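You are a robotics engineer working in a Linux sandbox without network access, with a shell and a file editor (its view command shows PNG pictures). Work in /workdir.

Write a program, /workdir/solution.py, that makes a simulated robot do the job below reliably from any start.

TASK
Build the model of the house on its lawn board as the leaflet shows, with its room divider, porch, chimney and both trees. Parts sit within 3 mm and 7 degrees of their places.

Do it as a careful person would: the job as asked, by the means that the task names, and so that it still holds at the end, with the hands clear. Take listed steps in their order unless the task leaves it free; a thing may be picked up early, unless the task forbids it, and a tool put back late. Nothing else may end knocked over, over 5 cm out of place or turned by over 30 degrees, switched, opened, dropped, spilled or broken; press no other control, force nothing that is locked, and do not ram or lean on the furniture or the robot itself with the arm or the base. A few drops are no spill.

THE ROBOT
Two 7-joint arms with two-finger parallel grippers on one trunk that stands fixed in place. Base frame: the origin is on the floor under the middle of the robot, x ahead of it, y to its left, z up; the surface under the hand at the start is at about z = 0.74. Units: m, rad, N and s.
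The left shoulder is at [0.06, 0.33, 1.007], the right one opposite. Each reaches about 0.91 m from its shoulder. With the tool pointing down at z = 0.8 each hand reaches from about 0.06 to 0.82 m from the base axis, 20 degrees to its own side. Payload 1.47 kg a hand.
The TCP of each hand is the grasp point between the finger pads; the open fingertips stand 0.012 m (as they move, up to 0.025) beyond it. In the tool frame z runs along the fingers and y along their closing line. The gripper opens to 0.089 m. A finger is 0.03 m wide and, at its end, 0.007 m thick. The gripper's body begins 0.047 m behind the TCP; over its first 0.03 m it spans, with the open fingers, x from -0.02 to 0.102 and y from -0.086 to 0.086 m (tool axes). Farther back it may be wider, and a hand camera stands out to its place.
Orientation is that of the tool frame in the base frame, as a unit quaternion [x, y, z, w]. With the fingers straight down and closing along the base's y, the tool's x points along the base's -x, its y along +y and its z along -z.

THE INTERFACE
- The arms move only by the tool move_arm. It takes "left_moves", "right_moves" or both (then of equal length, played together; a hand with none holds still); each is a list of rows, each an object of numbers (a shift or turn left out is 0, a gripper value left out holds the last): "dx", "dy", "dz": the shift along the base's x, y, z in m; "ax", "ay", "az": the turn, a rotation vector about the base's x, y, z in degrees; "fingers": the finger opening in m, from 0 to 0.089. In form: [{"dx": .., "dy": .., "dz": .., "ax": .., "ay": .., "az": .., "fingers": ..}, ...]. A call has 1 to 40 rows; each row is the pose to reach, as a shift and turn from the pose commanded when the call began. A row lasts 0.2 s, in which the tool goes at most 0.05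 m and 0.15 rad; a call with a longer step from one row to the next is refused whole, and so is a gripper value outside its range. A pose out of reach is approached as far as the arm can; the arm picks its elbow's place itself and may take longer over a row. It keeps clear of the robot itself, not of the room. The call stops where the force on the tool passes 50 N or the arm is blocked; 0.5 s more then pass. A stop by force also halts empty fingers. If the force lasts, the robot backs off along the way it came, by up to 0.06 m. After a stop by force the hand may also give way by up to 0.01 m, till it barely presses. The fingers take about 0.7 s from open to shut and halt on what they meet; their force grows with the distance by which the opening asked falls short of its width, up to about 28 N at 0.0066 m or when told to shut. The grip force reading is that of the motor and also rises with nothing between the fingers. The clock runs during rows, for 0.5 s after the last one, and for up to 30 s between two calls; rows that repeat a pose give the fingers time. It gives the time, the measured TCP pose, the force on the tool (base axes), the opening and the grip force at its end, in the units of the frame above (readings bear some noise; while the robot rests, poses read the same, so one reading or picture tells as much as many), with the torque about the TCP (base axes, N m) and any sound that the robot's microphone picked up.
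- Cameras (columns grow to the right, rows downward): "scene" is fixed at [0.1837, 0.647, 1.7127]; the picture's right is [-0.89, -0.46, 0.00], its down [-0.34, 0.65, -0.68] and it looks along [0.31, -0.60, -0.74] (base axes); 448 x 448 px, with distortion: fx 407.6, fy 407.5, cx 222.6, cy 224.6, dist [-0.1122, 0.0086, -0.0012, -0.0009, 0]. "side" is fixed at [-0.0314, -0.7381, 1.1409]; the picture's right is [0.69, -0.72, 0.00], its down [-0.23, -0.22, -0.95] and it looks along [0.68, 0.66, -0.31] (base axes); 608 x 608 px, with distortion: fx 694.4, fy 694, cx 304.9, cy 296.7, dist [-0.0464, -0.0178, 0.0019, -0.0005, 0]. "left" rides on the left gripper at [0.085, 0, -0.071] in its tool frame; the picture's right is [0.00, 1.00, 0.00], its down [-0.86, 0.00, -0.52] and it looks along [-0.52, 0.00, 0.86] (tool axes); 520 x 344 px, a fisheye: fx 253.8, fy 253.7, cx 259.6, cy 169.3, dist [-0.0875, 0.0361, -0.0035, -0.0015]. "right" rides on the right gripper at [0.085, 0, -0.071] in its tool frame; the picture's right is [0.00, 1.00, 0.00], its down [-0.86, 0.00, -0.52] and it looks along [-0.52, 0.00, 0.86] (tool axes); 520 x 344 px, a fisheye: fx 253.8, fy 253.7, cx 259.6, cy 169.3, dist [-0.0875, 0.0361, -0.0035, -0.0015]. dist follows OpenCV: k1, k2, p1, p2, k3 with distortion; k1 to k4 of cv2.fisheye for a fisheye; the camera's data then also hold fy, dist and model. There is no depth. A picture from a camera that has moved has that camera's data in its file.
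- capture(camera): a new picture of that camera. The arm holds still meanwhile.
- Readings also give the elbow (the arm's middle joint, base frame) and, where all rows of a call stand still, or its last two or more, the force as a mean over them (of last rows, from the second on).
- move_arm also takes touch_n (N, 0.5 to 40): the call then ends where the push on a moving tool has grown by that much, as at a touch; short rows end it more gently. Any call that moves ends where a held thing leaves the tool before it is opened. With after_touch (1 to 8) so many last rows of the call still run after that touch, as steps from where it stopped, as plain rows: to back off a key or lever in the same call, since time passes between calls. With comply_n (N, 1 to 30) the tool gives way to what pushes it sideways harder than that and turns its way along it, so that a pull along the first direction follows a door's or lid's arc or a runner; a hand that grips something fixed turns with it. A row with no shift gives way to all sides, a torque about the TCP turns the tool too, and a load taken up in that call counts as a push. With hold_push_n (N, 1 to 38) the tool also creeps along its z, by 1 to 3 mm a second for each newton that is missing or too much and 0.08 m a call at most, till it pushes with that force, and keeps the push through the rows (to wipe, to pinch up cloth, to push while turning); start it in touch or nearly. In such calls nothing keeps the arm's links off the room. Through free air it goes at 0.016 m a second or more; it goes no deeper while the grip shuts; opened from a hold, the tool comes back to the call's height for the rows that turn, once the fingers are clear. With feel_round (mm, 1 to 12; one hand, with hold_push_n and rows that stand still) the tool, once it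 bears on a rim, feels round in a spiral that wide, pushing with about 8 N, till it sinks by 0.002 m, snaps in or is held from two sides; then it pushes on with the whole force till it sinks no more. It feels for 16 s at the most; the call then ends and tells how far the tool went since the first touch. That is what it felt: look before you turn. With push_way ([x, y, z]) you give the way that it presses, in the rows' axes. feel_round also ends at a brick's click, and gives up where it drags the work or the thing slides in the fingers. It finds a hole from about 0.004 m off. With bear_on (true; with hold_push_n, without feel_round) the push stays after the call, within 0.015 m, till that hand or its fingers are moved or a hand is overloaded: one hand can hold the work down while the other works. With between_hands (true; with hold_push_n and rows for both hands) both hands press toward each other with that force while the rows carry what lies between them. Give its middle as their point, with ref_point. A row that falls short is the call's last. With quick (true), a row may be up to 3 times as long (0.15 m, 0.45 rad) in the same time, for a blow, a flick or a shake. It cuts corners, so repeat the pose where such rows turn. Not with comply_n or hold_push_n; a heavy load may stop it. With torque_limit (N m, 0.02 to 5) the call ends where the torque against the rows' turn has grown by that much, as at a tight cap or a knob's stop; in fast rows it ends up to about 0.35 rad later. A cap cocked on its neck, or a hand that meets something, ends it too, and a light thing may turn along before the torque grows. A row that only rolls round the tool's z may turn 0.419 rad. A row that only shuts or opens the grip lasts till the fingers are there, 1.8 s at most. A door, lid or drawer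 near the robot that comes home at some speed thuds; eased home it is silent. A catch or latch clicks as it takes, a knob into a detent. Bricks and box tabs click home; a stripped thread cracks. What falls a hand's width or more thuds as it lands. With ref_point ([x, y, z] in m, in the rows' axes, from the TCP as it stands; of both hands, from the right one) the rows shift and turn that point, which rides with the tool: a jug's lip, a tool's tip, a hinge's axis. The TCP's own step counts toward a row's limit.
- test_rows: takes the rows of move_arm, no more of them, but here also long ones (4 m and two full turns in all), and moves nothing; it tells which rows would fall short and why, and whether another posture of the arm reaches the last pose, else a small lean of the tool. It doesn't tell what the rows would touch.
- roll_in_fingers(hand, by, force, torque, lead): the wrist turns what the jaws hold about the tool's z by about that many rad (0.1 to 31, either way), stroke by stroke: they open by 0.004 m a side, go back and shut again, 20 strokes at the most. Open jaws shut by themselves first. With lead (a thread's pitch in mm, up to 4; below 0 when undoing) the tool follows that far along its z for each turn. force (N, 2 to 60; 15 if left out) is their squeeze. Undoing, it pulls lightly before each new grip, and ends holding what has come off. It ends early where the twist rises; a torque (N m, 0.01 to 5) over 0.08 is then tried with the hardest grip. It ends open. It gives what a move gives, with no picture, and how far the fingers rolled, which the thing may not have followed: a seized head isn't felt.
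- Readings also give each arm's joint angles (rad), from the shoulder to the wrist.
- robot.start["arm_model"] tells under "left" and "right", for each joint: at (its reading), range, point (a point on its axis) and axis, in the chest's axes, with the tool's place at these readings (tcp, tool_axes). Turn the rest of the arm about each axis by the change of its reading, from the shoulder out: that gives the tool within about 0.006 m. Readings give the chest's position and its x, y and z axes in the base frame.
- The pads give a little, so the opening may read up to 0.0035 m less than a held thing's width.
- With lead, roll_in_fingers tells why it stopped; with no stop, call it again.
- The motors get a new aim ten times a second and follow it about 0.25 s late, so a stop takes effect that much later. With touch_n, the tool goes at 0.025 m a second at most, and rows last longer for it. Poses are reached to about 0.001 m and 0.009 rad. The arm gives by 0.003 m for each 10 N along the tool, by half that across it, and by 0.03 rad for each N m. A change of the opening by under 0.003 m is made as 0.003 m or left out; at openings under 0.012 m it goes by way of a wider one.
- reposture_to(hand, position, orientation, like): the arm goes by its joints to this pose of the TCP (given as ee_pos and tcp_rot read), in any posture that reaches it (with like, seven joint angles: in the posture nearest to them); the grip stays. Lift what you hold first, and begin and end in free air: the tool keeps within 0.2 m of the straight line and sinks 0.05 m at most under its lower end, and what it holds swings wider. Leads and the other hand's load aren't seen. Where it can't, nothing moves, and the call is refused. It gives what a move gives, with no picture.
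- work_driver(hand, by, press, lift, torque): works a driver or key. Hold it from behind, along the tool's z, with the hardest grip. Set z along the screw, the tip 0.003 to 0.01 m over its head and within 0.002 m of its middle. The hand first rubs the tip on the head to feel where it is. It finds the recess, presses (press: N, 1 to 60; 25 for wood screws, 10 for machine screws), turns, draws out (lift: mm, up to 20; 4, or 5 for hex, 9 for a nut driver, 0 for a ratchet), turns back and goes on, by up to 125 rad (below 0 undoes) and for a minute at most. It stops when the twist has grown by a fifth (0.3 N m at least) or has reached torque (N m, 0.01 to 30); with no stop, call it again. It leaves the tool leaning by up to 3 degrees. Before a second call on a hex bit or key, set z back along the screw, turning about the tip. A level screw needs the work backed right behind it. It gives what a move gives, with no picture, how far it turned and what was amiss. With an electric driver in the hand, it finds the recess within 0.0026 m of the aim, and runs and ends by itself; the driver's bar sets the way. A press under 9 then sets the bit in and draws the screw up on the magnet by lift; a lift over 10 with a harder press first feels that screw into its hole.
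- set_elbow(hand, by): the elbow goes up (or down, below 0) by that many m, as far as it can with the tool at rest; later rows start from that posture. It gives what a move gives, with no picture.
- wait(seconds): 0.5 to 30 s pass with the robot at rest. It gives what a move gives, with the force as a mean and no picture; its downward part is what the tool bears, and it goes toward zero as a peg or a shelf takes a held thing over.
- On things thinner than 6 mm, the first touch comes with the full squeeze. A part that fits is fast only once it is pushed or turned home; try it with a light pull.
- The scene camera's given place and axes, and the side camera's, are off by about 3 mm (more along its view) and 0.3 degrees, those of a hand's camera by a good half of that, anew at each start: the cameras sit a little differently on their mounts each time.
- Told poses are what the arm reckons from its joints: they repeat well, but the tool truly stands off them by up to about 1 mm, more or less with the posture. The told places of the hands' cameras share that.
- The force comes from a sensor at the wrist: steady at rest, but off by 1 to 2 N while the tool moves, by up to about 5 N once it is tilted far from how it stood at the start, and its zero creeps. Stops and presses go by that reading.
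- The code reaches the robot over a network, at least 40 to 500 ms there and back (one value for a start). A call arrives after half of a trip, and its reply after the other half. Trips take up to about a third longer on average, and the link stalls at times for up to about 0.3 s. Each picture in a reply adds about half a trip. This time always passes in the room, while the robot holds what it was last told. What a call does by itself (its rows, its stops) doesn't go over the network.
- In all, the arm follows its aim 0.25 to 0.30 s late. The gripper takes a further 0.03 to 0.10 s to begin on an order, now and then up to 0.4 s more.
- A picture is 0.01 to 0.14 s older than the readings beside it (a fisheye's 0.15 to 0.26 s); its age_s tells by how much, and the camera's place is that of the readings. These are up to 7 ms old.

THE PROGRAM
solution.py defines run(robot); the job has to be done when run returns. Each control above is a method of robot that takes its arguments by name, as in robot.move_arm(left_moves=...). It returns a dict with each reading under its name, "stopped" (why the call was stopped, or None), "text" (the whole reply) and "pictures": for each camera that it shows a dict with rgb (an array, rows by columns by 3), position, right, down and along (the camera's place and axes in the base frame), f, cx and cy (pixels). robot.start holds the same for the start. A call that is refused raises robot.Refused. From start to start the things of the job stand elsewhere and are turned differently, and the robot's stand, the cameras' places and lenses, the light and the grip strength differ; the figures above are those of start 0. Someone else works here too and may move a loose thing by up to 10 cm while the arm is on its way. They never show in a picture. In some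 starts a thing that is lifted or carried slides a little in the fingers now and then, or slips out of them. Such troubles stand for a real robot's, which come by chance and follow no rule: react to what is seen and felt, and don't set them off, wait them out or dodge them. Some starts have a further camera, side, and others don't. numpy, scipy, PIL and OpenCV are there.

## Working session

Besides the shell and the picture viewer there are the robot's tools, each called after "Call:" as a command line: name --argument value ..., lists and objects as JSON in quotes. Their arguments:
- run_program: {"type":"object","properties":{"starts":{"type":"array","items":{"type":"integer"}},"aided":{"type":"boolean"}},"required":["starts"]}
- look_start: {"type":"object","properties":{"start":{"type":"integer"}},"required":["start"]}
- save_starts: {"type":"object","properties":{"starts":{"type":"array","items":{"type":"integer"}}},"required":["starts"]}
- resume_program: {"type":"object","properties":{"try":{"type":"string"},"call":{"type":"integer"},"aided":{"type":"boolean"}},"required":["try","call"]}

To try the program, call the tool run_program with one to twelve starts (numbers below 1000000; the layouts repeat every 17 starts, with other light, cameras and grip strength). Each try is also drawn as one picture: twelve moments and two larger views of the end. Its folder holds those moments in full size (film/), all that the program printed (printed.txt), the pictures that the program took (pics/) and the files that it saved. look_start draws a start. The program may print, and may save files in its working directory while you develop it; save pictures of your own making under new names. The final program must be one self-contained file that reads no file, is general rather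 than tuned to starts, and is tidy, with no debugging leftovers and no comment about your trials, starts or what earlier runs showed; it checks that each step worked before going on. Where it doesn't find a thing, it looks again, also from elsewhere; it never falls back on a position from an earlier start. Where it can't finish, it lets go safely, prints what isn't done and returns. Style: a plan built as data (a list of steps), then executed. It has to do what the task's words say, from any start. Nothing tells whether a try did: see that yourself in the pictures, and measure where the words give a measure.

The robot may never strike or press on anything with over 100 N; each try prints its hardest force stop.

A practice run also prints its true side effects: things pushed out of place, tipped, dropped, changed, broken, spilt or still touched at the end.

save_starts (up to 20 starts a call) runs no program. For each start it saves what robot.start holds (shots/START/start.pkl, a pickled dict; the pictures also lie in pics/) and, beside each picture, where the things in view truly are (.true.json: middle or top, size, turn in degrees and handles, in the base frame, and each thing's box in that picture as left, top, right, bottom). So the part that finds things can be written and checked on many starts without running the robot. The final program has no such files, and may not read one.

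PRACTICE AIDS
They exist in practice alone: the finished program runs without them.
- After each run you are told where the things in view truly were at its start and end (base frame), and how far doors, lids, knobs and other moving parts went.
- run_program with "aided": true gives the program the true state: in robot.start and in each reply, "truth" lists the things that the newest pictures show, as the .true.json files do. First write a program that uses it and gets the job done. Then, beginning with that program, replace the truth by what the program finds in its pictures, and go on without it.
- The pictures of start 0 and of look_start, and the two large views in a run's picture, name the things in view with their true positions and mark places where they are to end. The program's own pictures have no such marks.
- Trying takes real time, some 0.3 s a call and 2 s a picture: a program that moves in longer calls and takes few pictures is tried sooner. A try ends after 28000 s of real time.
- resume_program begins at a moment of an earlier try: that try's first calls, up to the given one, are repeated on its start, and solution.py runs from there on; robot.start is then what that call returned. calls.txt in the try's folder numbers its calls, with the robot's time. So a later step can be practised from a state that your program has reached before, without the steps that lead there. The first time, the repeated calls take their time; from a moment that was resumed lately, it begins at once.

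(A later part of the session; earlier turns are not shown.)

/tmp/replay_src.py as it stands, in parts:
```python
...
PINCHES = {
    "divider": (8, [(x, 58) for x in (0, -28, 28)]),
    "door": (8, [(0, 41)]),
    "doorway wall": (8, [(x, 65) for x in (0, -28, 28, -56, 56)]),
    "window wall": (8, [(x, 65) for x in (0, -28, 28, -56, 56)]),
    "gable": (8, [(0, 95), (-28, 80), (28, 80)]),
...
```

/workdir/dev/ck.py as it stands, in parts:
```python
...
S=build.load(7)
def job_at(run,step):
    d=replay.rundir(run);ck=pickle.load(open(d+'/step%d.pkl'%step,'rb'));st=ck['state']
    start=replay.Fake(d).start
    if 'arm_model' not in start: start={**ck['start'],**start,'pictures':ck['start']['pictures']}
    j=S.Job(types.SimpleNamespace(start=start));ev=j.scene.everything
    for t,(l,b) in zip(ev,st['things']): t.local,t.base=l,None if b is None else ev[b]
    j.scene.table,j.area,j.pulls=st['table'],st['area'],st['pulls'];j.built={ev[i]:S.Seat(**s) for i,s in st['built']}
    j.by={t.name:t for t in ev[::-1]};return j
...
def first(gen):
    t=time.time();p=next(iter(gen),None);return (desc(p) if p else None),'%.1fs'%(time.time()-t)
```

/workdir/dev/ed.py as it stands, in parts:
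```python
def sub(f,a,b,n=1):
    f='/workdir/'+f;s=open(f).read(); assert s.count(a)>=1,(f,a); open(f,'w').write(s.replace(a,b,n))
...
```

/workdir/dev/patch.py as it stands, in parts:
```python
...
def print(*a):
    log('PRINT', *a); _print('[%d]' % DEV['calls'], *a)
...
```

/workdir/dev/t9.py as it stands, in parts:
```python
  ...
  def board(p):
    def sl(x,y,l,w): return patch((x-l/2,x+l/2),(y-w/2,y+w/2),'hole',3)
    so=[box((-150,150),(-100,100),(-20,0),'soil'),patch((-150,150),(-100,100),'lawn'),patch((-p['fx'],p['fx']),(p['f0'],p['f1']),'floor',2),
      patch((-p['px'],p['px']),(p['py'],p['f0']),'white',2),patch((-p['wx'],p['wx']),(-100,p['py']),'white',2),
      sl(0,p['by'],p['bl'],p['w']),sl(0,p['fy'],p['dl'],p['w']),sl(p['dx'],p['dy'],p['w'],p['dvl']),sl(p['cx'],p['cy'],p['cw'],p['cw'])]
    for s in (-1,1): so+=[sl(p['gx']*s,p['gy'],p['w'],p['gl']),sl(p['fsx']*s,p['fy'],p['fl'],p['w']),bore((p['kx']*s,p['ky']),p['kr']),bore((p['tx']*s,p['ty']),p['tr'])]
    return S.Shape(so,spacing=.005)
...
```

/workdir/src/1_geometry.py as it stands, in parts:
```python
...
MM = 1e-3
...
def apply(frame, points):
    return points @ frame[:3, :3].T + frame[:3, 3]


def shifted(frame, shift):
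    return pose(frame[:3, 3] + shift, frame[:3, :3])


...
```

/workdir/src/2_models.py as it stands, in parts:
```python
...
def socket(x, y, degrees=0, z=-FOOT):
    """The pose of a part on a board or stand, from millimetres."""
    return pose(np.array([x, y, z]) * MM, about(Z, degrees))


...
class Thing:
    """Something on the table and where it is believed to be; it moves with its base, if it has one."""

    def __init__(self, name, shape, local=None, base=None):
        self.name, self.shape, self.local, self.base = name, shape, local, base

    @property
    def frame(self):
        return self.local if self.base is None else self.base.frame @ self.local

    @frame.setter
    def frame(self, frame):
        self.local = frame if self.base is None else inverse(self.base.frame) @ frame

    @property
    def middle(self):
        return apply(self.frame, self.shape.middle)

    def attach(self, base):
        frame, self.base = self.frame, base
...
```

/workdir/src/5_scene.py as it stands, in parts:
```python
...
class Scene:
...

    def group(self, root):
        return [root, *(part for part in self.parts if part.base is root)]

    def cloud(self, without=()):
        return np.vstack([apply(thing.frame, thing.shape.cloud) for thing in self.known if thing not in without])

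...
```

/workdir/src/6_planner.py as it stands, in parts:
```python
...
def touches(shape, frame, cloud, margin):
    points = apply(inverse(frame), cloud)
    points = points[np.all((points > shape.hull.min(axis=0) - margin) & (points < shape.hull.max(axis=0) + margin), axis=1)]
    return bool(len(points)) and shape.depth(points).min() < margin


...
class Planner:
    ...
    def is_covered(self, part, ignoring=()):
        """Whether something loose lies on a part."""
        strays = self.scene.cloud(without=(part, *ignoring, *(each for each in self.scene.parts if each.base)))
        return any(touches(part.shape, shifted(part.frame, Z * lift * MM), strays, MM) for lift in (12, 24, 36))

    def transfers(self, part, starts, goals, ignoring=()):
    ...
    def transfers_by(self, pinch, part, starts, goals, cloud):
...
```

```bash
cd /workdir; cat src/7_*
```

```text
# ---------------------------------------------------------------------------- the job

@dataclass
class Seat:
    """Where a part goes, and how it is brought there."""
    place: np.ndarray           # its pose on the board or stand
    gates: tuple = (12,)        # heights over that, in mm, at which the aim is checked
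    aside: tuple = (0, 0)       # how far, in mm, it keeps from its neighbours on the way down


PLAN = [
    ("survey",),
    ("draw_near", "rack", "divider"),
    ("build", "divider", Seat(socket(-35, 25, 90))),
    ("build", "door", Seat(socket(0, -26))),
    ("build", "doorway wall", Seat(socket(0, -26), (72, 48, 12), (0, -2.5))),
    ("draw_near", "board", "doorway wall"),
    ("build", "window wall", Seat(socket(0, 76), (72, 12), (0, 2.5))),
    ("build", "gable", Seat(socket(81, 25, 90), (79, 12), (2.5, 0))),
    ("build", "gable", Seat(socket(-81, 25, 90), (79, 12), (-2.5, 0))),
    ("push_back", "rack"),
    ("build", "column", Seat(socket(-28, -54))),
    ("build", "column", Seat(socket(28, -54))),
    ("build", "canopy", Seat(socket(0, -54, 90, 48), (23, 11), (0, -2))),
    ("build", "roof", Seat(socket(0, 25, 0, 55.5))),
    ("build", "chimney", Seat(socket(50, 53), (109, 12))),
    ("push_back", "board"),
    ("build", "maple", Seat(socket(122, -55))),
    ("build", "fir", Seat(socket(-122, -55))),
    ("inspect",),
]
SURVEY = [(0.42, 0.38, 30), (0.62, 0.36, 25), (0.62, 0.10, 0), (0.42, 0.10, 0)]     # x, outward, heading
NUDGES = [(0, 0), (0, 0), (1, 0), (-1, 0), (0, 1), (0, -1), (2, 0), (-2, 0)]        # mm, while seeking a slot
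ATTEMPTS = 6


class Job:
    """Carries out the steps of the plan."""

    def __init__(self, robot):
        self.hands = [Hand(robot, side) for side in HANDS]
        self.scene = Scene()
        self.planner = Planner(self.scene, self.hands)
        self.board = self.scene.stands["board"]
        self.area, self.built, self.pulls = None, {}, {}

    # ------------------------------------------------------------------ getting about

    def other(self, hand):
        return self.hands[hand is self.hands[0]]

    def fly(self, hand, goal, joints=None):
        """Takes a hand up, and over to a pose at the flying height."""
        rise = self.planner.ascent(hand, hand.frame)[1:]
        if rise:
            hand.move(*rise, step=0.045)
        joints = hand.arm.posture(goal) if joints is None else joints
        hand.reposture(goal, joints)

    def rest(self, hand):
        rotation = about(Z, -70 * hand.outward) @ about(Y, -25) @ DOWN
        goal = pose((0.3, 0.5 * hand.outward, self.scene.table + FLYING_HEIGHT + 0.02), rotation)
        if gap(hand.frame, goal)[0] > 0.01:
            self.fly(hand, goal)

    def watch(self, worker, tool):
        """Brings the other hand to where it sees the worker set a part down; gives the hands that can look."""
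        watcher, room = self.other(worker), Envelope(WIDE_OPEN, 0.04, 0.04)
        body = gripper_shade(WIDE_OPEN).cloud
        cloud = np.vstack([self.scene.cloud(), apply(worker.frame, body), apply(tool, body)])
        for goal, _ in self.planner.lookout(watcher, tool[:3, 3] + 0.03 * tool[:3, 2]):
            if not any(room.hits(each, cloud) for each in trace([watcher.frame, goal], 0.05)) \
                    and watcher.can_follow([goal]):
                watcher.move(goal, step=0.045, fingers=WIDE_OPEN)
                return [worker, watcher]
        return [worker]

    # ------------------------------------------------------------------ looking

    def look(self, hand, with_tint=False):
        view = hand.look()
        view.table, view.grippers = self.scene.table, [thing for each in self.hands for thing in each.outline()]
        view.balance(self.scene.known, (0.25, 0.1, 0.05) if with_tint else (0.06, 0.06), with_tint)
        return view

    def sweep(self, hand, with_tint=False):
        """Pictures of one half of the table."""
        self.rest(self.other(hand))
        views = []
        for x, outward, heading in SURVEY:
            tool = pose((x, outward * hand.outward, self.scene.table + FLYING_HEIGHT + 0.02),
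                        about(Z, heading * hand.outward) @ DOWN)
            if not views:
                self.fly(hand, tool)
            hand.move(tool, step=0.045, **({} if self.scene.group(hand.tool)[1:] else {"fingers": WIDE_OPEN}))
            views.append(self.look(hand, with_tint))
        return views

    def survey(self):
        views = []
        for hand in self.hands:
            views += self.sweep(hand, with_tint=True)
            hand.calibrate(views[-len(SURVEY):])
        for root in self.scene.loose * 2:
            self.scene.locate(root, views)
        for root in self.scene.loose:
            self.find(root)
        self.scene.table = self.board.frame[2, 3] - BOARD_HEIGHT * MM
        footprint = self.scene.cloud()[:, :2]
        self.area = np.array([footprint.min(axis=0), footprint.max(axis=0)])

    def find(self, root):
        """Makes sure that it is known where a loose thing is."""
        views = []
        for hand in self.hands:
            if root.local is None:
                views += self.sweep(hand)
                self.scene.search(root, views)
        if root.local is None:
            raise Trouble(f"the {root.name} is nowhere to be seen")

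    def sight(self, hands, part, base, settled=False):
        """Measures a part, held or standing, and the board or stand under it, in the same pictures."""
        views = [self.look(hand) for hand in hands]
        if base and not self.scene.locate(base, views):
            base.local = None
            raise Trouble(f"the {base.name} is not where it was")
        return self.scene.track(part, base, views, settled)

    # ------------------------------------------------------------------ handling one part

    def take(self, part, plan):
        """Looks at a part from above and from close by, and pinches it."""
        hand, root = plan.hand, part.base or part
        self.planner.tried.append((part, hand, plan.hold))
        hand.pinch = plan.pinch
        self.rest(self.other(hand))
        self.fly(hand, plan.descent[0], plan.joints)
        for path in (None, plan.descent):
            if path:
                hand.move(*path, fingers=plan.pinch.opening)
            view = self.look(hand)
            self.scene.review(view)
            if not self.scene.locate(root, [view]):
                root.local = None
                raise Trouble("it is not where it was")
            if gap(part.frame @ plan.hold, plan.start @ plan.hold)[0] > 0.008 or part.error(plan.start)[1] > 8:
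                raise Trouble("it has moved")
        if part.base:
            self.scene.track(part, root, [view])
        tool = part.frame @ plan.hold
        if not hand.can_follow([tool, *plan.route[::4], plan.route[-1], plan.goal @ plan.hold]):
            raise Trouble("the arm can't follow the path")
        hand.move(backed(tool, STAND_OFF - 0.01))
        if not hand.move(tool, step=0.005, touch=5):
            if gap(hand.frame, tool)[0] > 0.004:
                raise Trouble("the fingers met something")
            hand.shift(1.5 * MM * Z)
        hand.grip(0)
        if not -0.004 < hand.width - plan.pinch.width < 0.002:
            raise Trouble(f"the fingers closed on {hand.width / MM:.1f} mm")
        error = inverse(hand.frame) @ part.frame @ plan.hold
        part.base = hand.tool
        part.local = pose(error[:3, 3] * [1, 0, 1], turn(turn_vector(error[:3, :3]) * Y)) @ inverse(plan.hold)

    def holds(self, hand, part):
        return part.base is hand.tool and hand.width > hand.pinch.width - 0.005

    def carry(self, hand, part, goal, route=None):
        """Lifts the held part and takes it over to above a pose."""
        route = route or self.planner.onward(hand, part, goal)
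        if not route:
            raise Trouble("it can't be carried there")
        hand.shift(min(0.015, route[0][2, 3] - hand.frame[2, 3]) * Z, step=0.005)
        hand.move(*route, step=0.032)

    def steer(self, hand, part, goal):
        """Brings the held part to a pose near by, as exactly as the arm allows."""
        if np.linalg.norm((goal - part.frame)[:2, 3]) > 0.02:
            raise Trouble("it is no longer over its place")
        hand.move(goal @ inverse(part.local), step=0.01)
        for _ in range(3):
            error = goal[:3, 3] - part.frame[:3, 3]
            if np.linalg.norm(error[:2]) < 0.35 * MM:
                break
            hand.shift(error)

    def insert(self, hand, part, base, place, seat):
        """Lowers the held part through its gates into its seat, and lets go of it there."""
        def goal(height, aside=(0, 0)):
            return shifted(base.frame @ place, base.frame[:3, :3] @ np.r_[aside, height] * MM)

        def height():
            return (part.frame[2, 3] - goal(0)[2, 3]) / MM

        hands = self.watch(hand, goal(0) @ inverse(part.local))
        self.sight(hands, part, base)
        for gate in seat.gates:
            for nudge in NUDGES:
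                self.steer(hand, part, goal(height(), np.add(seat.aside, nudge)))
                passed = hand.shift((gate - height()) * MM * Z, step=0.005, touch=5)
                if not passed:
                    hand.shift(0.008 * Z)
                self.sight(hands, part, base, passed)
                if passed:
                    break
            else:
                raise Trouble("something is in its way")
        for nudge in NUDGES:
            self.steer(hand, part, goal(seat.gates[-1], np.multiply(seat.aside, 0.1) + nudge))
            hand.shift(-(height() + 2) * MM * Z, step=1.5 * MM, touch=7)
            if 1.2 < height() < FOOT - 3:
                hand.shift(-(height() + 3) * MM * Z, step=1.5 * MM, touch=12)
            self.sight(hands, part, base, True)
            if height() < 2:
                break
            hand.shift((seat.gates[-1] - height() + 2) * MM * Z, step=0.005)
            self.sight(hands, part, base, part.name == "chimney")
        else:
            raise Trouble("it does not go home")
        self.release(hand, part, base)
        part.local = place
        if self.sight(hands, part, base) < 0.3:
            part.base = part.local = None
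            raise Trouble("it did not stay in its place")
        distance, angle = part.error(goal(0))
        if distance > 2.5 * MM or angle > 5:
            raise Trouble(f"it sits {distance / MM:.1f} mm and {angle:.0f} degrees off")

    def lay_down(self, hand, part, goal):
        """Sets the held part on the table."""
        self.sight(self.watch(hand, goal @ inverse(part.local)), part, None)
        hand.move(shifted(goal @ inverse(part.local), 0.012 * Z), step=0.02)
        hand.shift(-0.015 * Z, step=1.5 * MM, touch=4)
        self.release(hand, part, None)
        if not self.scene.locate(part, [self.look(hand)]):
            part.local = None

    def release(self, hand, part, base):
        part.attach(base)
        hand.grip(hand.pinch.opening)
        hand.move(backed(hand.frame, STAND_OFF), step=0.012)

    def recover(self):
        """Frees the hands after a mishap; what they still hold is lowered until it rests."""
        for hand in self.hands:
            for part in self.scene.group(hand.tool)[1:]:
                if self.holds(hand, part):
                    hand.shift((self.scene.table - hand.frame[2, 3]) * Z, step=0.005, touch=4)
                part.base = part.local = None
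            if hand.width < 0.085 and hand.frame[2, 3] < self.scene.table + 0.2:
                hand.grip(min(hand.width + 0.012, WIDE_OPEN))
                hand.move(backed(hand.frame, 0.03), step=0.012)

    def persist(self, what, action):
        """Tries an action a few times, freeing the hands after each mishap."""
        for _ in range(ATTEMPTS):
            try:
                return action()
            except Trouble as trouble:
                print(f"{what}: {trouble}")
                self.recover()
        raise Trouble(f"the {what} could not be done")

    # ------------------------------------------------------------------ making room

    def lanes(self):
        """Where the board and the rack are drawn and pushed, and the fingers that push them."""
        return [apply(home, SHAPES[name].cloud) + way for name, (home, pull) in self.pulls.items()
                for way in (0, pull, pull + 0.03 * unit(pull))]

    def park(self, part, onward=None):
        """Moves a loose part to a free spot; with onward, to one from which it can be taken there."""
        holder = self.scene.stands["holder"]
        if part.name == "maple" and onward is None:
            for place in TREE_SOCKETS:
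                for plan in self.planner.transfers(part, [part.frame], [holder.frame @ place]):
                    return self.bring(part, plan, holder, Seat(place))
        spots = self.planner.spots(part, self.area, self.lanes())
        if onward is not None:
            spots = (plan.start for plan in itertools.islice(self.planner.transfers(part, spots, [onward]), 12))
        for goals in ([spots[:40]] if onward is None else ([spot] for spot in spots)):
            for plan in self.planner.transfers(part, [part.frame], goals):
                self.take(part, plan)
                self.carry(plan.hand, part, plan.goal, plan.route)
                return self.lay_down(plan.hand, part, plan.goal)
        raise Trouble(f"there is no place to put the {part.name}")

    def choose(self, part, goal):
        """A way to take a part to a pose, after clearing things away or laying the part anew if need be."""
        near = [other for other in self.scene.loose if other in self.scene.parts and other is not part
                and other.local is not None and np.linalg.norm(other.middle - part.middle) < 0.15]
        near.sort(key=lambda other: np.linalg.norm(other.middle - part.middle))
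        for count in range(len(near) + 1):
            for plan in self.planner.transfers(part, [part.frame], [goal], near[:count]):
                if count == 0:
                    return plan
                self.park(near[count - 1])
                return self.choose(part, goal)
        if part.base is None:
            self.park(part, onward=goal)
            self.find(part)
            for plan in self.planner.transfers(part, [part.frame], [goal]):
                return plan
        raise Trouble("there is no way to take it to its place")

    def bring(self, part, plan, base, seat):
        """Takes a part to a seat; if it won't go in, it is put back where it came from."""
        hand, place, (source, origin) = plan.hand, inverse(base.frame) @ plan.goal, (part.base, part.local)
        self.take(part, plan)
        for route in (plan.route, None, None):
            try:
                self.find(base)
                self.carry(hand, part, base.frame @ place, route)
                return self.insert(hand, part, base, place, seat)
            except Trouble as trouble:
                if not self.holds(hand, part):
                    raise
                print(f"{part.name}: {trouble}")
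        self.find(source or base)
        self.carry(hand, part, source.frame @ origin if source else origin)
        if source:
            self.insert(hand, part, source, origin, Seat(origin))
        else:
            self.lay_down(hand, part, origin)
        raise Trouble("it had to be put back")

    # ------------------------------------------------------------------ the steps

    def build(self, name, seat):
        part = next(part for part in self.scene.parts if part.name == name and part not in self.built)

        def attempt():
            self.find(self.board)
            self.find(part.base or part)
            self.bring(part, self.choose(part, self.board.frame @ seat.place), self.board, seat)

        self.planner.tried.clear()
        self.persist(name, attempt)
        self.built[part] = seat

    def needed_pull(self, stand):
        """How far the board or the rack must come for the arms to work on all of it at ease."""
        if stand is self.board:
            parts = {part.name: part for part in self.scene.parts if part not in self.built}
            poses = [(parts[name], shifted(stand.frame @ seat.place, seat.gates[0] * MM * Z))
                     for _, name, seat in (step for step in PLAN if step[0] == "build") if name in parts]
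        else:
            poses = [(part, shifted(part.frame, 0.06 * Z)) for part in self.scene.group(stand)[1:]]
        for pull in np.arange(0, 0.2, 0.02)[:, None] * -stand.frame[:3, 1] * [1, 1, 0]:
            if all(self.planner.effort(part, shifted(frame, pull)) < (6 if stand is self.board else 3) for part, frame in poses):
                break
        return pull

    def draw_near(self, name, handle):
        """Draws the board or the rack closer by a wall that stands in it, if it is too far away."""
        stand = self.scene.stands[name]
        wall = next(part for part in self.scene.group(stand) if part.name == handle)

        def attempt():
            self.find(stand)
            pull = self.needed_pull(stand)
            if not pull.any():
                return
            self.pulls[name] = stand.frame, pull
            for part in self.scene.parts:
                if part.base is None and any(touches(stand.shape, shifted(stand.frame, share * (pull + 0.03 * unit(pull))),
                                                     apply(part.frame, part.shape.cloud), 0.012) for share in (0.5, 1)):
                    self.park(part)
            plan, place = self.choose(wall, shifted(wall.frame, pull)), wall.local
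            self.take(wall, plan)
            before = wall.frame
            plan.hand.shift(pull, step=0.005, touch=20)
            stand.frame = wall.frame @ inverse(before) @ stand.frame
            self.release(plan.hand, wall, stand)
            wall.local = place
            self.sight([plan.hand], wall, stand)

        self.persist(f"pull on the {name}", attempt)

    def push_back(self, name):
        """Pushes the board or the rack back to where it was drawn from."""
        _, pull = self.pulls.pop(name, (None, 0))
        if np.linalg.norm(pull) > 0.03:
            self.persist(f"push on the {name}", lambda: self.shove(self.scene.stands[name], np.linalg.norm(pull)))

    def shove(self, stand, distance):
        """Pushes a board or rack away, with the open fingertips against its near side."""
        self.find(stand)
        way, cloud, envelope = stand.frame[:3, 1], self.scene.cloud(), Envelope(WIDE_OPEN)
        edge = apply(stand.frame, stand.shape.hull[:, 1].min() * Y)
        for lean, flip, hand in itertools.product((0, 15, 30), (180, 0), self.hands):
            tool = pose(edge, stand.frame[:3, :3] @ about(Z, 90) @ about(Y, -lean) @ about(Z, flip) @ DOWN)
            tool = shifted(tool, Z * (self.scene.table + 0.004 - envelope.extent(tool, 2).min()) - 0.035 * way)
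            arrival = not envelope.hits(tool, cloud) and self.planner.arrival(hand, tool, envelope, cloud)
            if arrival and hand.arm.follow([shifted(tool, (distance + 0.02) * way)], arrival[0]) is not None:
                break
        else:
            raise Trouble("there is no room for the fingers")
        self.rest(self.other(hand))
        self.fly(hand, arrival[2][0], arrival[1])
        hand.move(*arrival[2], fingers=WIDE_OPEN)
        before = stand.frame
        if not self.scene.locate(stand, [self.look(hand)]) or gap(before, stand.frame)[0] > 0.008:
            raise Trouble("it has moved")
        if not hand.move(tool, step=0.005, touch=5):
            raise Trouble("the fingers met something")
        hand.shift((distance + 0.019) * way, step=0.005, touch=20)
        stand.frame = shifted(stand.frame, max((hand.frame[:3, 3] - tool[:3, 3]) @ way - 0.019, 0) * way)
        hand.move(shifted(hand.frame, -0.02 * way), shifted(hand.frame, 0.08 * Z - 0.02 * way), step=0.02)
        if not self.scene.locate(stand, [self.look(hand)]):
            stand.local = None

    def inspect(self):
        for hand in self.hands:
            self.rest(hand)


def run(robot):
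    job, left = Job(robot), list(PLAN)
    try:
        while left:
            action, *arguments = left[0]
            getattr(job, action)(*arguments)
            left.pop(0)
        print("The house is built.")
    except Trouble as trouble:
        print(f"Stopped, because {trouble}. Not done:", ", ".join(" ".join(step[:2]) for step in left))
```

```bash
cd /workdir/dev; cat patch.py mk.py build.py ed.py ck.py sim.py simall.sh; cat bench.py; cat replay.py
```

```text
# ---- development aids: log, record, checkpoints
import pickle, time, os, base64, traceback
np.set_printoptions(precision=1, suppress=True, linewidth=250)
DEV = dict(calls=0, t=0.0, truth=[], log=None, job=None, hook=None)
TRUE = {'board': 'lawn board', 'divider': 'room divider', 'gable': 'gable wall', 'door': 'model door', 'column': 'porch column', 'fir': 'model fir', 'maple': 'model maple', 'chimney': 'model chimney', 'canopy': 'porch canopy', 'roof': 'model roof', 'holder': 'small parts holder', 'rack': 'wall holder'}
def log(*a):
    DEV['log'].write('%4d %5.0f ' % (DEV['calls'], DEV['t']) + ' '.join(map(str, a)) + '\n'); DEV['log'].flush()
_print = print
def print(*a):
    log('PRINT', *a); _print('[%d]' % DEV['calls'], *a)
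def vec(a, b):
    return np.r_[(b[:3, 3] - a[:3, 3]) / MM, np.degrees(turn_vector(b[:3, :3] @ a[:3, :3].T))]
def truth(thing):
    c = [t for t in DEV['truth'] if t['name'] == TRUE.get(thing.name, thing.name)]
    if not c or (thing.base or thing).local is None: return ''
    t = min(c, key=lambda t: np.linalg.norm(t['centre'] - thing.middle))
    return 'true%s t%s' % ((thing.middle - t['centre']) / MM, t['tilt'])
class Recorder:
    def __init__(s, robot):
        s.r, s.start, s.Refused = robot, robot.start, robot.Refused
        s.f = None if vars(robot).get('fake') else open('rec.pkl', 'wb')
        s.save('start', {}, robot.start)
    def save(s, name, k, rep):
        if s.f:
            rep = dict(rep); rep['pictures'] = {c: {a: b for a, b in p.items() if a != 'rgb'} for c, p in (rep.get('pictures') or {}).items()}
            pickle.dump((name, k, rep), s.f); s.f.flush()
    def __getattr__(s, name):
        def call(**k):
            DEV['calls'] += 1
            if DEV['t'] - DEV.setdefault('t1', DEV['t']) > globals().get('CAP', 1500): raise SystemExit('dev time cap')
            try: rep = getattr(s.r, name)(**k)
            except s.Refused as e:
                s.save(name, k, {'refused': str(e)}); log('REFUSED', name, e); raise
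            s.save(name, k, rep); DEV['t'] = rep.get('time_s', DEV['t']); DEV['last'] = rep
            if name == 'capture': DEV['truth'] = rep.get('truth', [])
            extra = [l for l in rep['text'].split('\n') if l and not l.startswith(('time_s', 'left_', 'right_', 'chest', 'truth')) and 'joints allow' not in l]
            if name != 'capture' and extra and extra != ['every row is in reach']: log('   text', name, ' / '.join(extra)[:260])
            return rep
        return call
def wrap(cls, name):
    def deco(f):
        old = getattr(cls, name); setattr(cls, name, lambda *a, **k: f(old, *a, **k))
    return deco
@wrap(Hand, 'move')
def _(old, h, *c, **k):
    a = h.frame
    try: return old(h, *c, **k)
    finally:
        r = DEV['last']
        log('  move', h.side[0], 'by', vec(a, c[-1])[:3], 'err', vec(c[-1], h.frame), 'F', r.get(h.side + '_wrist_force'), 'w%.1f' % (h.width / MM), k.get('touch', ''))
@wrap(Hand, 'grip')
def _(old, h, o):
    old(h, o); log('  grip', h.side[0], o, 'w%.1f' % (h.width / MM), 'F', DEV['last'][h.side + '_wrist_force'])
@wrap(Hand, 'reposture')
def _(old, h, g, q):
    old(h, g, q); log('  repo', h.side[0], g[:3, 3] / MM, 'err', vec(g, h.frame), 'like', q, 'got', np.array(DEV['last'][h.side + '_joint angles']))
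@wrap(Hand, 'calibrate')
def _(old, h, v):
    old(h, v); log('calib', h.side, vec(np.eye(4), h.correction), h.grey)
@wrap(Job, 'look')
def _(old, j, h, *a, **k):
    v = old(j, h, *a, **k); v.call, v.side, v.hands = DEV['calls'], h.side, [(e.frame, e.width) for e in j.hands]; return v
_fit = fit
def fit(freedoms, views, things, **k):
    before = [f.members[0].frame for f in freedoms]
    counts = _fit(freedoms, views, things, **k)
    out = []
    for f, b in zip(freedoms, before):
        m = f.members[0]
        if isinstance(m, Thing):
            out.append('%s %s %s c%.2f %s' % (m.name, vec(b, m.frame), sum(counts[t] for t in f.members), colour_match(f.members, views, things)[0], truth(m)))
        else: out.append('cam %s' % vec(b, m.frame))
    if things and not (len(freedoms) == 1 and freedoms[0].members[0].base): log('  fit', [v.call for v in views], ' | '.join(out))
    if DEV['hook']: DEV['hook'](freedoms, views, things, counts)
    return counts
@wrap(Scene, 'search')
def _(old, s, root, views):
    t = time.time(); r = old(s, root, views); log(' search', root.name, r, root.middle / MM if r else '', 'tilt %.0f' % slant(root.frame[:3, 2], Z) if r else '', '%.1fs' % (time.time() - t)); return r
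@wrap(Job, 'take')
def _(old, j, part, plan):
    h = plan.hand; a, b = plan.start @ plan.hold, plan.goal @ plan.hold
    log('TAKE', part.name, h.side, 'tilt %.0f/%.0f stretch %.2f/%.2f' % (slant(a[:3, 2], -Z), slant(b[:3, 2], -Z), h.arm.stretch(a), h.arm.stretch(b)), 'hold', plan.hold[:3, 3] / MM, 'to', plan.goal[:3, 3] / MM)
    DEV['grasp'] = (None,)
    return old(j, part, plan)
@wrap(Job, 'sight')
def _(old, j, hands, part, base, *a, **k):
    r = old(j, hands, part, base, *a, **k)
    if base: rel = inverse(base.frame) @ part.frame; log(' sight', '%.2f' % r, part.name, 'on', base.name, rel[:3, 3] / MM, 'lean', np.degrees(rel[:2, 2]), 'yaw %.1f' % np.degrees(np.arctan2(rel[1, 0], rel[0, 0])), truth(part))
    return r
@wrap(Scene, 'track')
def _(old, s, part, base, views, *a, **k):
    ev = s.everything; held = part.base.name == 'tool'
    if held and DEV.get('grasp', (None,))[0] is not part: DEV['grasp'] = (part, part.local)
    if not held: DEV['grasp'] = (None,)
    rec = dict(part=ev.index(part), base=ev.index(base) if base else None, table=s.table, tool=part.base.frame if held else None, grasp=DEV['grasp'][-1], truth=DEV['truth'],
               things=[(t.local, ev.index(t.base) if t.base in ev else None) for t in ev],
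               views=[dict(call=v.call, side=v.side, frame=v.frame, grey=v.grey, focal=v.focal, centre=v.centre, distortion=v.distortion, hands=v.hands) for v in views])
    with open(DEV.get('sightfile', 'sights.pkl'), 'ab') as f: pickle.dump(rec, f)
    r = old(s, part, base, views, *a, **k)
    c = [t for t in DEV['truth'] if t['name'] == TRUE.get(part.name, part.name)]
    if held and c:
        t = min(c, key=lambda t: np.linalg.norm(t['centre'] - part.middle)); g = DEV['grasp'][1]
        log('  inhand', part.name, 'true', (apply(inverse(part.base.frame), np.array(t['centre'])) - apply(g, part.shape.middle)) / MM,
            'est', (apply(part.local, part.shape.middle) - apply(g, part.shape.middle)) / MM, vec(g, part.local)[3:], 'tilt', t['tilt'], '%.0f' % slant((part.base.frame @ g)[:3, 2], Z))
    return r
def state(j):
    ev = j.scene.everything
    return dict(things=[(t.local, ev.index(t.base) if t.base in ev else None) for t in ev], table=j.scene.table, area=j.area, pulls=j.pulls,
                built=[(ev.index(p), s.__dict__) for p, s in j.built.items()], hands=[(h.mount, h.correction, h.grey) for h in j.hands])
def restore(j, st):
    ev = j.scene.everything
    for t, (l, b) in zip(ev, st['things']): t.local, t.base = l, None if b is None else ev[b]
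    j.scene.table, j.area, j.pulls = st['table'], st['area'], st['pulls']
    j.built = {ev[i]: Seat(**s) for i, s in st['built']}
    for h, v in zip(j.hands, st['hands']): h.mount, h.correction, h.grey = v
DEPTH = [0]
for _name in {step[0] for step in PLAN}:
    @wrap(Job, _name)
    def _(old, j, *a, _name=_name):
        if not DEPTH[0]:
            DEV['job'] = j; k = DEV['step'] = DEV.get('step', -1) + 1
            if DEV.get('resume'): restore(j, DEV.pop('resume'))
            log('STEP', k, _name, *a[:1], 'real %.0f cpu %.0f' % (time.time() - DEV['t0'], time.process_time()))
            if k and DEV.get('save'): pickle.dump(dict(state=state(j), step=k, call=DEV['calls'], start=DEV['start']), open('step%d.pkl' % k, 'wb'))
        DEPTH[0] += 1
        try: return old(j, *a)
        finally: DEPTH[0] -= 1
_run = run
def run(robot):
    DEV['log'] = open(vars(robot).get('logfile', 'log.txt'), 'w'); DEV['t0'] = time.time(); DEV['save'] = not vars(robot).get('fake')
    r = Recorder(robot)
    if 'RESUME' in globals():
        ck = pickle.loads(base64.b64decode(RESUME)); DEV['resume'], DEV['step'], DEV['calls'] = ck['state'], ck['step'] - 1, ck['call']
        del PLAN[:ck['step']]
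        now = r.wait(seconds=0.5); r.start = {**ck['start'], **{k: v for k, v in now.items() if k != 'pictures'}}
    DEV['start'] = {'arm_model': r.start['arm_model'], 'pictures': {h: {**r.start['pictures'][h], 'rgb': np.zeros((2, 2, 3))} for h in HANDS}}
    if 'LAST' in globals(): del PLAN[LAST + 1 - (DEV.get('step', -1) + 1):]
    try: _run(r)
    except SystemExit as e: print(e)
    except Exception:
        log(traceback.format_exc()); raise
    log('END real %.0f cpu %.0f' % (time.time() - DEV['t0'], time.process_time()))
# mk.py [last=N] [resume=run/stepK.pkl] : solution.py with the development aids
import build,sys,base64,pickle
o=dict(a.split('=') for a in sys.argv[1:]);s=build.source(9,['/workdir/dev/patch.py']+([o['extra']] if 'extra' in o else []))
if 'last' in o: s+='\nLAST=%s\n'%o['last']
if 'resume' in o:
    b=open(o['resume'],'rb').read();s+='\nRESUME=%r\n'%base64.b64encode(b);print('call',pickle.loads(b)['call'])
open('/workdir/solution.py','w').write(s)
import glob,sys
def source(upto=9,extra=()):
    return ''.join(open(f).read() for f in sorted(glob.glob('/workdir/src/[0-9]_*.py')) if int(f.split('/')[-1][0])<=upto)+''.join('\n\n'+open(f).read() for f in extra)
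def load(upto=9):
    import types
    m=types.ModuleType('sol');sys.modules['sol']=m
    open('/tmp/sol_%d.py'%upto,'w').write(source(upto))
    exec(compile(source(upto),'/tmp/sol_%d.py'%upto,'exec'),m.__dict__);return m
if __name__=='__main__':
    open('/workdir/solution.py','w').write(source(9,sys.argv[1:]))
def sub(f,a,b,n=1):
    f='/workdir/'+f;s=open(f).read(); assert s.count(a)>=1,(f,a); open(f,'w').write(s.replace(a,b,n))
def between(f,a,b,new):
    f='/workdir/'+f;s=open(f).read(); i=s.index(a); j=s.index(b,i) if b else len(s); open(f,'w').write(s[:i]+new+s[j:])
G,M,V,A,S,P,J=['src/%s.py'%n for n in ('1_geometry','2_models','3_vision','4_arms','5_scene','6_planner','7_job')]
# planner experiments from a checkpoint
import build,pickle,numpy as np,types,time,replay
np.set_printoptions(precision=3,suppress=True,linewidth=200)
S=build.load(7)
def job_at(run,step):
    d=replay.rundir(run);ck=pickle.load(open(d+'/step%d.pkl'%step,'rb'));st=ck['state']
    start=replay.Fake(d).start
    if 'arm_model' not in start: start={**ck['start'],**start,'pictures':ck['start']['pictures']}
    j=S.Job(types.SimpleNamespace(start=start));ev=j.scene.everything
    for t,(l,b) in zip(ev,st['things']): t.local,t.base=l,None if b is None else ev[b]
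    j.scene.table,j.area,j.pulls=st['table'],st['area'],st['pulls'];j.built={ev[i]:S.Seat(**s) for i,s in st['built']}
    j.by={t.name:t for t in ev[::-1]};return j
def desc(plan):
    h=plan.hand;a,b=plan.start@plan.hold,plan.goal@plan.hold;t=lambda f:np.degrees(np.arccos(min(1,-f[2,2])))
    return '%s w%g t%.0f/%.0f s%.2f/%.2f hold%s'%(h.side[0],plan.pinch.across,t(a),t(b),h.arm.stretch(a),h.arm.stretch(b),(plan.hold[:3,3]*1e3).round())
def first(gen):
    t=time.time();p=next(iter(gen),None);return (desc(p) if p else None),'%.1fs'%(time.time()-t)
# planner-only dry run on the true layouts
import build,pickle,numpy as np,time,sys,types
from lay import truths
np.set_printoptions(precision=3,suppress=True,linewidth=200)
S=build.load(7)
NAMES={'lawn board':'board','room divider':'divider','model fir':'fir','model maple':'maple','porch canopy':'canopy','model roof':'roof','small parts holder':'holder'}
BOARD={1:(0.68,0.05),9:(0.68,-0.05)}
def setup(s):
    job=S.Job(types.SimpleNamespace(start=pickle.load(open(f'../shots/{s}/start.pkl','rb'))));sc=job.scene
    by={t.name:t for t in sc.loose}
    if s in BOARD: by['board'].frame=S.pose((*BOARD[s],.76),S.about(S.Z,-90))
    for t in truths(s):
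        k=NAMES.get(t['name'])
        if not k: continue
        sh=S.SHAPES[k];R=S.about(S.Z,t['yaw']+(90 if k=='canopy' else -90 if k=='fir' else 0))
        if t['tilt']>45: R=R@S.about(S.Y,101)
        f=S.pose(np.array(t['centre'])-R@sh.middle,R)
        if k=='divider': by['rack'].frame=f@S.pose((0,.088,.008))
        elif k=='fir':
            z=by[k].resting(R,.74+(.01 if t['centre'][2]>.762 else 0))[2,3];f[2,3]=z;by[k].frame=f
        else: by[k].frame=f
    fp=sc.cloud()[:,:2];job.area=np.array([fp.min(0),fp.max(0)])
    return job
def desc(plan):
    h=plan.hand;a,b=plan.start@plan.hold,plan.goal@plan.hold
    t=lambda f:np.degrees(np.arccos(min(1,-f[2,2])))
    return '%s t%.0f/%.0f s%.2f/%.2f z%.2f n%d'%(h.side[0],t(a),t(b),h.arm.stretch(a),max(h.arm.stretch(b),h.arm.stretch(plan.route[-1])),plan.route[0][2,3],len(plan.route))
if __name__=='__main__':
  for s in map(int,sys.argv[1:]):
    job=setup(s);out=[]
    def bring(part,plan,base,seat): out.append(part.name+' '+desc(plan));part.base=base;part.frame=plan.goal
    def take(part,plan): job.plan=plan
    def lay(hand,part,goal): out.append('PARK '+part.name+' '+desc(job.plan)+str(goal[:2,3]));part.frame=goal
    job.bring,job.take,job.carry,job.lay_down,job.recover=bring,take,lambda *p:None,lay,lambda:None
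    job.release=lambda *a:None;job.sight=lambda *a:None;job.rest=job.fly=lambda *a:None
    S.ATTEMPTS=1
    for h in job.hands:
        def shift(way,h=h,**k):
            out.append('PULL %.2f %s'%(np.linalg.norm(way),desc(job.plan)));st=job.cur;st.frame=S.shifted(st.frame,way);raise StopIteration
        h.shift=shift
    for a,*args in S.PLAN[1:-1]:
        t0=time.time()
        try:
            if a=='draw_near': job.cur=job.scene.stands[args[0]]
            if a=='push_back':
                st=job.scene.stands[args[0]];_,p=job.pulls.pop(args[0],(0,np.zeros(3)))
                if np.linalg.norm(p)>.03: st.frame=S.shifted(st.frame,-p)
            else: getattr(job,a)(*args)
        except StopIteration: pass
        except S.Trouble as e: out.append('FAIL %s %s'%(args[0],e))
        if time.time()-t0>3: out[-1]+=' (%.0fs)'%(time.time()-t0)
    out=[o for o in out if 'PARK' in o or 'PULL' in o or 'FAIL' in o or o.startswith(('fir','window','roof')) or o.endswith('s)') or '/0.98' in o or '/0.99' in o]
    print(s,' | '.join(out),flush=True)
cd /workdir/dev; (timeout 570 python3 sim.py 0 1 2 3 4 5 6 7 8 > /tmp/a.txt 2>&1 &  timeout 570 python3 sim.py 9 10 11 12 13 14 15 16 > /tmp/b.txt 2>&1; wait); cat /tmp/a.txt /tmp/b.txt | sed 's/ z[0-9.]* n[0-9]*//g; s/doorway wall/dw/; s/window wall/ww/; s/column/col/g; s/s0\./s./g; s/\/0\./\/./g'
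# recorded sights, rebuilt with the present code
import build,pickle,glob,os,cv2,numpy as np,sys,replay
np.set_printoptions(precision=1,suppress=True,linewidth=220)
S=build.load(7)
def recs(name):
    run='/workdir/runs/'+name;p=run+'/sights.pkl'
    f=open(p if os.path.exists(p) else '/workdir/data/%s.pkl'%name,'rb');out=[]
    R=replay.records(run);caps=[k for k,r in enumerate(R) if r[0]=='capture']
    pics=sorted((p for p in glob.glob(run+'/pics/*.png') if not os.path.basename(p).startswith('000_')),key=lambda p:int(os.path.basename(p).split('_')[0]))[-len(caps):]
    log0=int(open(run+'/log.txt').readline().split()[0]);off=max(log0-1,0) if log0 else 0
    pic={k+off:p for k,p in zip(caps,pics)}
    while True:
        try: r=pickle.load(f)
        except Exception: return out
        for v in r['views']: v['file']=pic[v['call']]
        r['run']=name;r['name']=S.Scene().everything[r['part']].name;r['call']=r['views'][0]['call'];out.append(r)
def rebuild(r):
    sc=S.Scene();ev=sc.everything;sc.table=r['table']
    for t,(l,b) in zip(ev,r['things']): t.local,t.base=l,None if b is None else ev[b]
    part=ev[r['part']]
    if r['tool'] is not None: part.base=S.Thing('tool',None,r['tool'])
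    views=[]
    for d in r['views']:
        v=S.View.__new__(S.View);v.__dict__.update({k:d[k] for k in ('frame','grey','focal','centre','distortion','call','side')})
        v.image=cv2.imread(d['file'])[...,::-1].astype(np.float32);v.table=sc.table;v._maps=None
        v.grippers=[t for f,w in d['hands'] for t in (S.Thing('fingers',S.finger_shape(round(w,3)),f),S.Thing('body',S.gripper_shade(round(w,3)),f))]
        views.append(v)
    return sc,part,None if r['base'] is None else ev[r['base']],views
def overlay(sc,part,views,size=380,pad=25):
    return [replay.draw(S,v,[part],sc.known,part,size,pad=pad) for v in views]
if __name__=='__main__':
    from mont import mont
    ims=[]
    for a in sys.argv[1:]:
        name,calls=a.split(':')
        for r in recs(os.path.basename(replay.rundir(name))):
            if str(r['call']) in calls.split(','):
                sc,part,base,views=rebuild(r);print(r['call'],part.name,sc.track(part,base,views));ims+=overlay(sc,part,views)
    mont(ims,'/workdir/view/a.png',4)
# replay.py RUN [show=call,call] [own=1] [upto=call]: replays a try offline; overlays of the fits at those calls go to view/a.png
import build,sys,pickle,glob,cv2,numpy as np,types,os,re
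from mont import mont
class Refused(Exception): pass
class End(BaseException): pass
def records(run):
    f=open(run+'/rec.pkl','rb');out=[]
    while True:
        try: out.append(pickle.load(f))
        except Exception: return out
def rundir(a): return sorted(glob.glob('/workdir/runs/%03d_start%s'%(int(a.split('.')[0]),a.split('.')[1] if '.' in a else '*')))[0]
class Fake:
    def __init__(s,run,upto=10**9):
        s.fake=1;s.logfile='/tmp/replay.txt';s.Refused=Refused;s.run=run;s.rec=records(run);s.k=0;s.upto=upto
        s.pics=sorted(p for p in glob.glob(run+'/pics/*.png') if not os.path.basename(p).startswith('000_'));s.pics.sort(key=lambda p:int(os.path.basename(p).split('_')[0]))
        n=sum(r[0]=='capture' for r in s.rec);s.pics=s.pics[len(s.pics)-n:];s.start=s.rec[0][2]
        for c,p in s.start['pictures'].items():
            im=cv2.imread(f'{run}/pics/000_{c}.png');p['rgb']=np.zeros((2,2,3)) if im is None else im[...,::-1]
    def __getattr__(s,name):
        def call(**k):
            while True:
                s.k+=1
                if s.k>=len(s.rec) or s.S.DEV['calls']>s.upto: raise End()
                n,_,rep=s.rec[s.k]
                if n==name: break
                if n=='capture' and name=='move_arm':
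                    s.k-=1;s.S.DEV['calls']-=1;return s.last
                if n=='capture': print('diverged at',s.S.DEV['calls'],name,n);raise End()
                s.S.DEV['calls']+=1
            if 'refused' in rep: raise Refused(rep['refused'])
            if name=='capture': rep['pictures'][k['camera']]['rgb']=cv2.imread(s.pics.pop(0))[...,::-1]
            elif name!='test_rows': s.last=rep
            return rep
        return call
def draw(S,v,group,things,focus,size=520,reach=3,pad=25):
    im=np.clip(255*(v.image[...,::-1]/255)**.7,0,255).astype(np.uint8);pts=[]
    for t in group:
        P,W,o,w,d=S.find_edges(v,t,[*group,*things],reach)
        if len(P): pts.append((v.project(P),w))
    a=v.project(S.apply(focus.frame,focus.shape.hull));lo=np.clip(a.min(0)-pad,0,[480,300]).astype(int);hi=np.maximum(np.minimum(a.max(0)+pad,[520,344]).astype(int),lo+40)
    im=im[lo[1]:hi[1],lo[0]:hi[0]];sc=size/max(im.shape[:2]);im=cv2.resize(im,None,fx=sc,fy=sc,interpolation=cv2.INTER_CUBIC)
    for a,w in pts:
        for p,k in zip(a,w): cv2.circle(im,tuple(np.round(((p-lo+.5)*sc-.5)*16).astype(int)),14,(0,255,255) if k>.15 else (255,0,255),-1,cv2.LINE_AA,4)
    im=im[::-1,::-1].copy();cv2.putText(im,'%d %s'%(v.call,focus.name),(3,14),0,.5,(0,0,255),1);return im
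def load(run,own=False):
    old=open(run+'/solution.py').read()
    src=old if own else build.source(9,['/workdir/dev/patch.py'])+'\n'+'\n'.join(re.findall(r'^(?:LAST|RESUME)=.*$',old,re.M))
    open('/tmp/replay_src.py','w').write(src);S=types.ModuleType('sol');sys.modules['sol']=S;exec(compile(src,'/tmp/replay_src.py','exec'),S.__dict__);return S
def play(run,own=False,upto=10**9,hook=None):
    S=load(run,own);r=Fake(run,upto);r.S=S;S.DEV['sightfile']=os.environ.get('SIGHTS','/tmp/sights.pkl')
    if hook: S.DEV['hook']=lambda *a:hook(S,*a)
    try: S.run(r)
    except End: pass
    return S
if __name__=='__main__':
    o=dict(a.split('=') for a in sys.argv[2:]);show=[int(x) for x in o.get('show','').split(',') if x];ims={}
    def hook(S,fr,views,things,counts):
        for v in views:
            if v.call in show and things and (fr[0].members[0].name==o.get('name',fr[0].members[0].name)): ims[v.call]=draw(S,v,list(counts),things,fr[0].members[0],int(o.get('size',400)),pad=int(o.get('pad',25)))
    play(rundir(sys.argv[1]),'own' in o,int(o.get('upto',max(show)+1 if show else 10**9)),hook)
    if ims: mont([ims[k] for k in sorted(ims)],'/workdir/view/a.png',min(len(ims),int(o.get('cols',4))))
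```

View /workdir/start0/pics/000_scene.png

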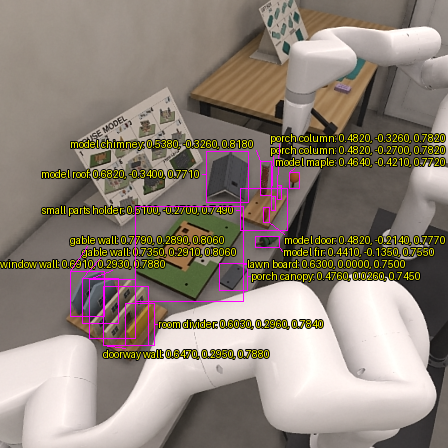

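```bash
cd /workdir/dev; cat > /tmp/x.py <<'E'
from ck import *
j=job_at('12.1',16);m=j.by['maple'];print(m.frame)
for t in j.scene.known:
    if t is m: continue
    c=S.apply(t.frame,t.shape.cloud)
    r=[S.touches(m.shape,S.shifted(m.frame,S.Z*l*1e-3),c,1e-3) for l in (0,12,24,36)]
    if any(r): print(t.name,r,t.base and t.base.name,t.middle)
print(j.planner.is_covered(m))
print(first(j.planner.transfers_by(S.PINCHES['maple'][0],m,[m.frame],[j.board.frame@S.socket(122,-55)],j.scene.cloud(without=[m]))))
E
PYTHONPATH=. python3 /tmp/x.py; grep -n "maple" ../runs/012_start1/log.txt | tail -12 | cut -c1-220
```

```text
26:  20    38   fit [4, 6, 8, 10, 14, 16, 18, 20] maple [-1.5 -0.5  1.3 -0.5  1.5  0.1] [237 261] c0.85 true[ 1.4 -0.3  0.6] t0
27:  20    38  search maple True [ 615.4 -138.3  772.6] tilt 2 5.5s
35:  20    38   fit [4, 6, 8, 10, 14, 16, 18, 20] maple [-0.8 -0.5  0.1 -0.6  1.   0.1] [232 264] c0.85 true[ 1.2 -0.4  0.7] t0
1182: 889  1282 STEP 16 build maple real 1454 cpu 161
1183: 889  1282 PRINT maple: there is no place to put the maple
1186: 891  1288 PRINT maple: there is no place to put the maple
1187: 891  1288 PRINT maple: there is no place to put the maple
1188: 891  1288 PRINT maple: there is no place to put the maple
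1189: 891  1288 PRINT maple: there is no place to put the maple
1190: 891  1288 PRINT maple: there is no place to put the maple
1191: 891  1288 PRINT Stopped, because the maple could not be done. Not done: build maple, build fir, inspectTraceback (most recent call last):
  File "/tmp/x.py", line 1, in <module>
    from ck import *
  File "/workdir/dev/ck.py", line 2, in <module>
    import build,pickle,numpy as np,types,time,replay
  File "/workdir/dev/replay.py", line 2, in <module>
    import build,sys,pickle,glob,cv2,numpy as np,types,os,re
ModuleNotFoundError: No module named 'cv2'
```

```bash
cd /workdir/dev; echo $PYTHONPATH; cp /tmp/x.py x.py; python3 x.py
```

```text
[[-0.309  0.95   0.043  0.614]
 [-0.95  -0.31   0.019 -0.139]
 [ 0.032 -0.035  0.999  0.741]
 [ 0.     0.     0.     1.   ]]
holder [np.True_, np.True_, False, False] None [ 0.552 -0.192  0.749]
True
('r w38 t3/0 s0.81/0.88 hold[-0.  0. 57.]', '0.1s')
```

```bash
cd /workdir/dev; grep -n "holder" ../runs/012_start1/log.txt | cut -c1-200 | awk 'NR%6==0' | head -30; python3 - <<'E'
from ed import *
sub(P,'''        strays = self.scene.cloud(without=(part, *ignoring, *(each for each in self.scene.parts if each.base)))
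        return any(touches(part.shape, shifted(part.frame, Z * lift * MM), strays, MM) for lift in (12, 24, 36))
''','''        return any(touches(part.shape, shifted(part.frame, Z * lift * MM), apply(other.frame, other.shape.cloud), -MM)
                   for other in self.scene.strays if other not in (part, *ignoring) for lift in (8, 16, 24, 32))
''')
sub(S,'''    def group(self, root):''','''    @property
    def strays(self):
        """The parts that have been seen outside any socket."""
        return [part for part in self.parts if part.base is None and part.local is not None]

    def group(self, root):''')
sub(J,'''        near = [other for other in self.scene.loose if other in self.scene.parts and other is not part
                and other.local is not None and np.linalg.norm(other.middle - part.middle) < 0.15]
''','''        near = [other for other in self.scene.strays
                if other is not part and np.linalg.norm(other.middle - part.middle) < 0.15]
''')
E
sh simall.sh
```

```text
104:  73   137   fit [73] door [ 0. -0. -0. -0.  0. -0.] [66 66] c0.79 true[-0.2 -0.7 -1.7] t0 | holder [-0.   0.  -0.   0.  -0.   0.1] [166 173] c0.89 true[-1.1  0.1 -0.9] t0
507: 378   560   fit [378] column [-0. -0. -0.  0. -0.  0.] [70 76] c0.66 true[ 1.5 -0.1  0.7] t0 | holder [ 0.  0. -0. -0.  0. -0.] [192 214] c0.93 true[ 1.  -0.3  1. ] t0
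0 PULL 0.04 l t0/0 s.73/.67 | ww l t30/30 s.82/.94 | roof r t10/10 s.82/.93 | fir r t51/50 s.36/.89
1 PULL 0.06 l t0/0 s.77/.69 | ww l t30/30 s.81/.98 (21s) | PARK fir l t1/1 s.63/.58[0.503 0.432] | PARK roof r t0/0 s.95/.93[ 0.723 -0.228] | roof r t20/20 s.76/.98 | chimney r t30/30 s.66/.94 (4s) | fir l t51/50 s.61/.62
2 ww l t30/30 s.76/.98 (18s) | PARK fir l t1/1 s.79/.61[0.542 0.242] | roof r t20/20 s.92/.98 | chimney r t30/30 s.79/.94 (3s) | fir l t41/60 s.50/.56 (10s)
3 PULL 0.08 l t0/0 s.82/.71 | ww l t30/30 s.81/.97 | roof r t10/10 s.82/.90 | fir r t51/50 s.60/.90
fir: there is no place to put the fir
4 PARK canopy l t0/0 s.65/.62[0.489 0.122] | PULL 0.12 l t0/0 s.86/.69 | ww l t40/40 s.82/.98 (9s) | roof r t20/20 s.92/.96 | FAIL fir the fir could not be done (41s)
5 PULL 0.02 l t0/0 s.87/.85 | ww l t30/30 s.81/.98 (15s) | roof r t20/20 s.84/.98 | chimney r t30/30 s.76/.94 (3s) | fir r t51/50 s.62/.92
6 ww r t20/20 s.93/.93 | roof r t10/10 s.77/.90 | fir l t62/40 s.50/.84 (80s)
7 ww l t20/20 s.87/.95 | roof r t10/10 s.88/.95 | PARK fir l t41/43 s.92/.56[0.501 0.32 ] | fir l t51/50 s.48/.50 (141s)
8 ww l t0/0 s.71/.94 | roof r t10/10 s.76/.90 | fir l t51/50 s.48/.44
9 PULL 0.10 l t0/0 s.85/.71 | ww r t40/40 s.96/.97 (9s) | PARK fir r t1/1 s.62/.78[ 0.539 -0.01 ] | roof r t10/10 s.88/.96 | fir l t51/50 s.53/.65
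10 ww l t20/20 s.80/.93 | roof r t0/0 s.77/.87 | PARK fir l t1/1 s.63/.42[0.424 0.368] | fir l t51/50 s.36/.61 (4s)
11 ww l t10/10 s.56/.92 | roof r t0/0 s.68/.88 | PARK fir l t1/1 s.50/.43[0.386 0.16 ] | fir l t51/50 s.41/.38 (5s)
12 PULL 0.06 l t0/0 s.76/.67 | ww r t30/30 s.91/.90 | roof r t0/0 s.83/.90 | chimney r t0/0 s.63/.99 | PARK fir r t1/1 s.52/.56[ 0.452 -0.107] | fir r t51/50 s.50/.76 (55s)
13 ww r t30/30 s.92/.90 | roof r t0/0 s.85/.90 | chimney r t0/0 s.68/.99 | fir l t61/40 s.81/.85
14 PULL 0.02 l t0/0 s.71/.69 | PARK canopy r t0/0 s.83/.92[ 0.708 -0.146] | PULL 0.04 l t20/20 s.92/.88 | ww l t40/40 s.90/.99 (13s) | roof r t30/30 s.96/.97 | fir r t62/40 s.44/.92
pull on the board: there is no place to put the canopy
ww: there is no way to take it to its place
roof: there is no place to put the roof
15 FAIL board the pull on the board could not be done | FAIL ww the window wall could not be done | FAIL roof the roof could not be done | fir r t51/50 s.68/.90 (4s)
16 ww l t0/0 s.65/.93 | roof r t0/0 s.70/.84 | fir r t31/70 s.58/.75 (5s)
```

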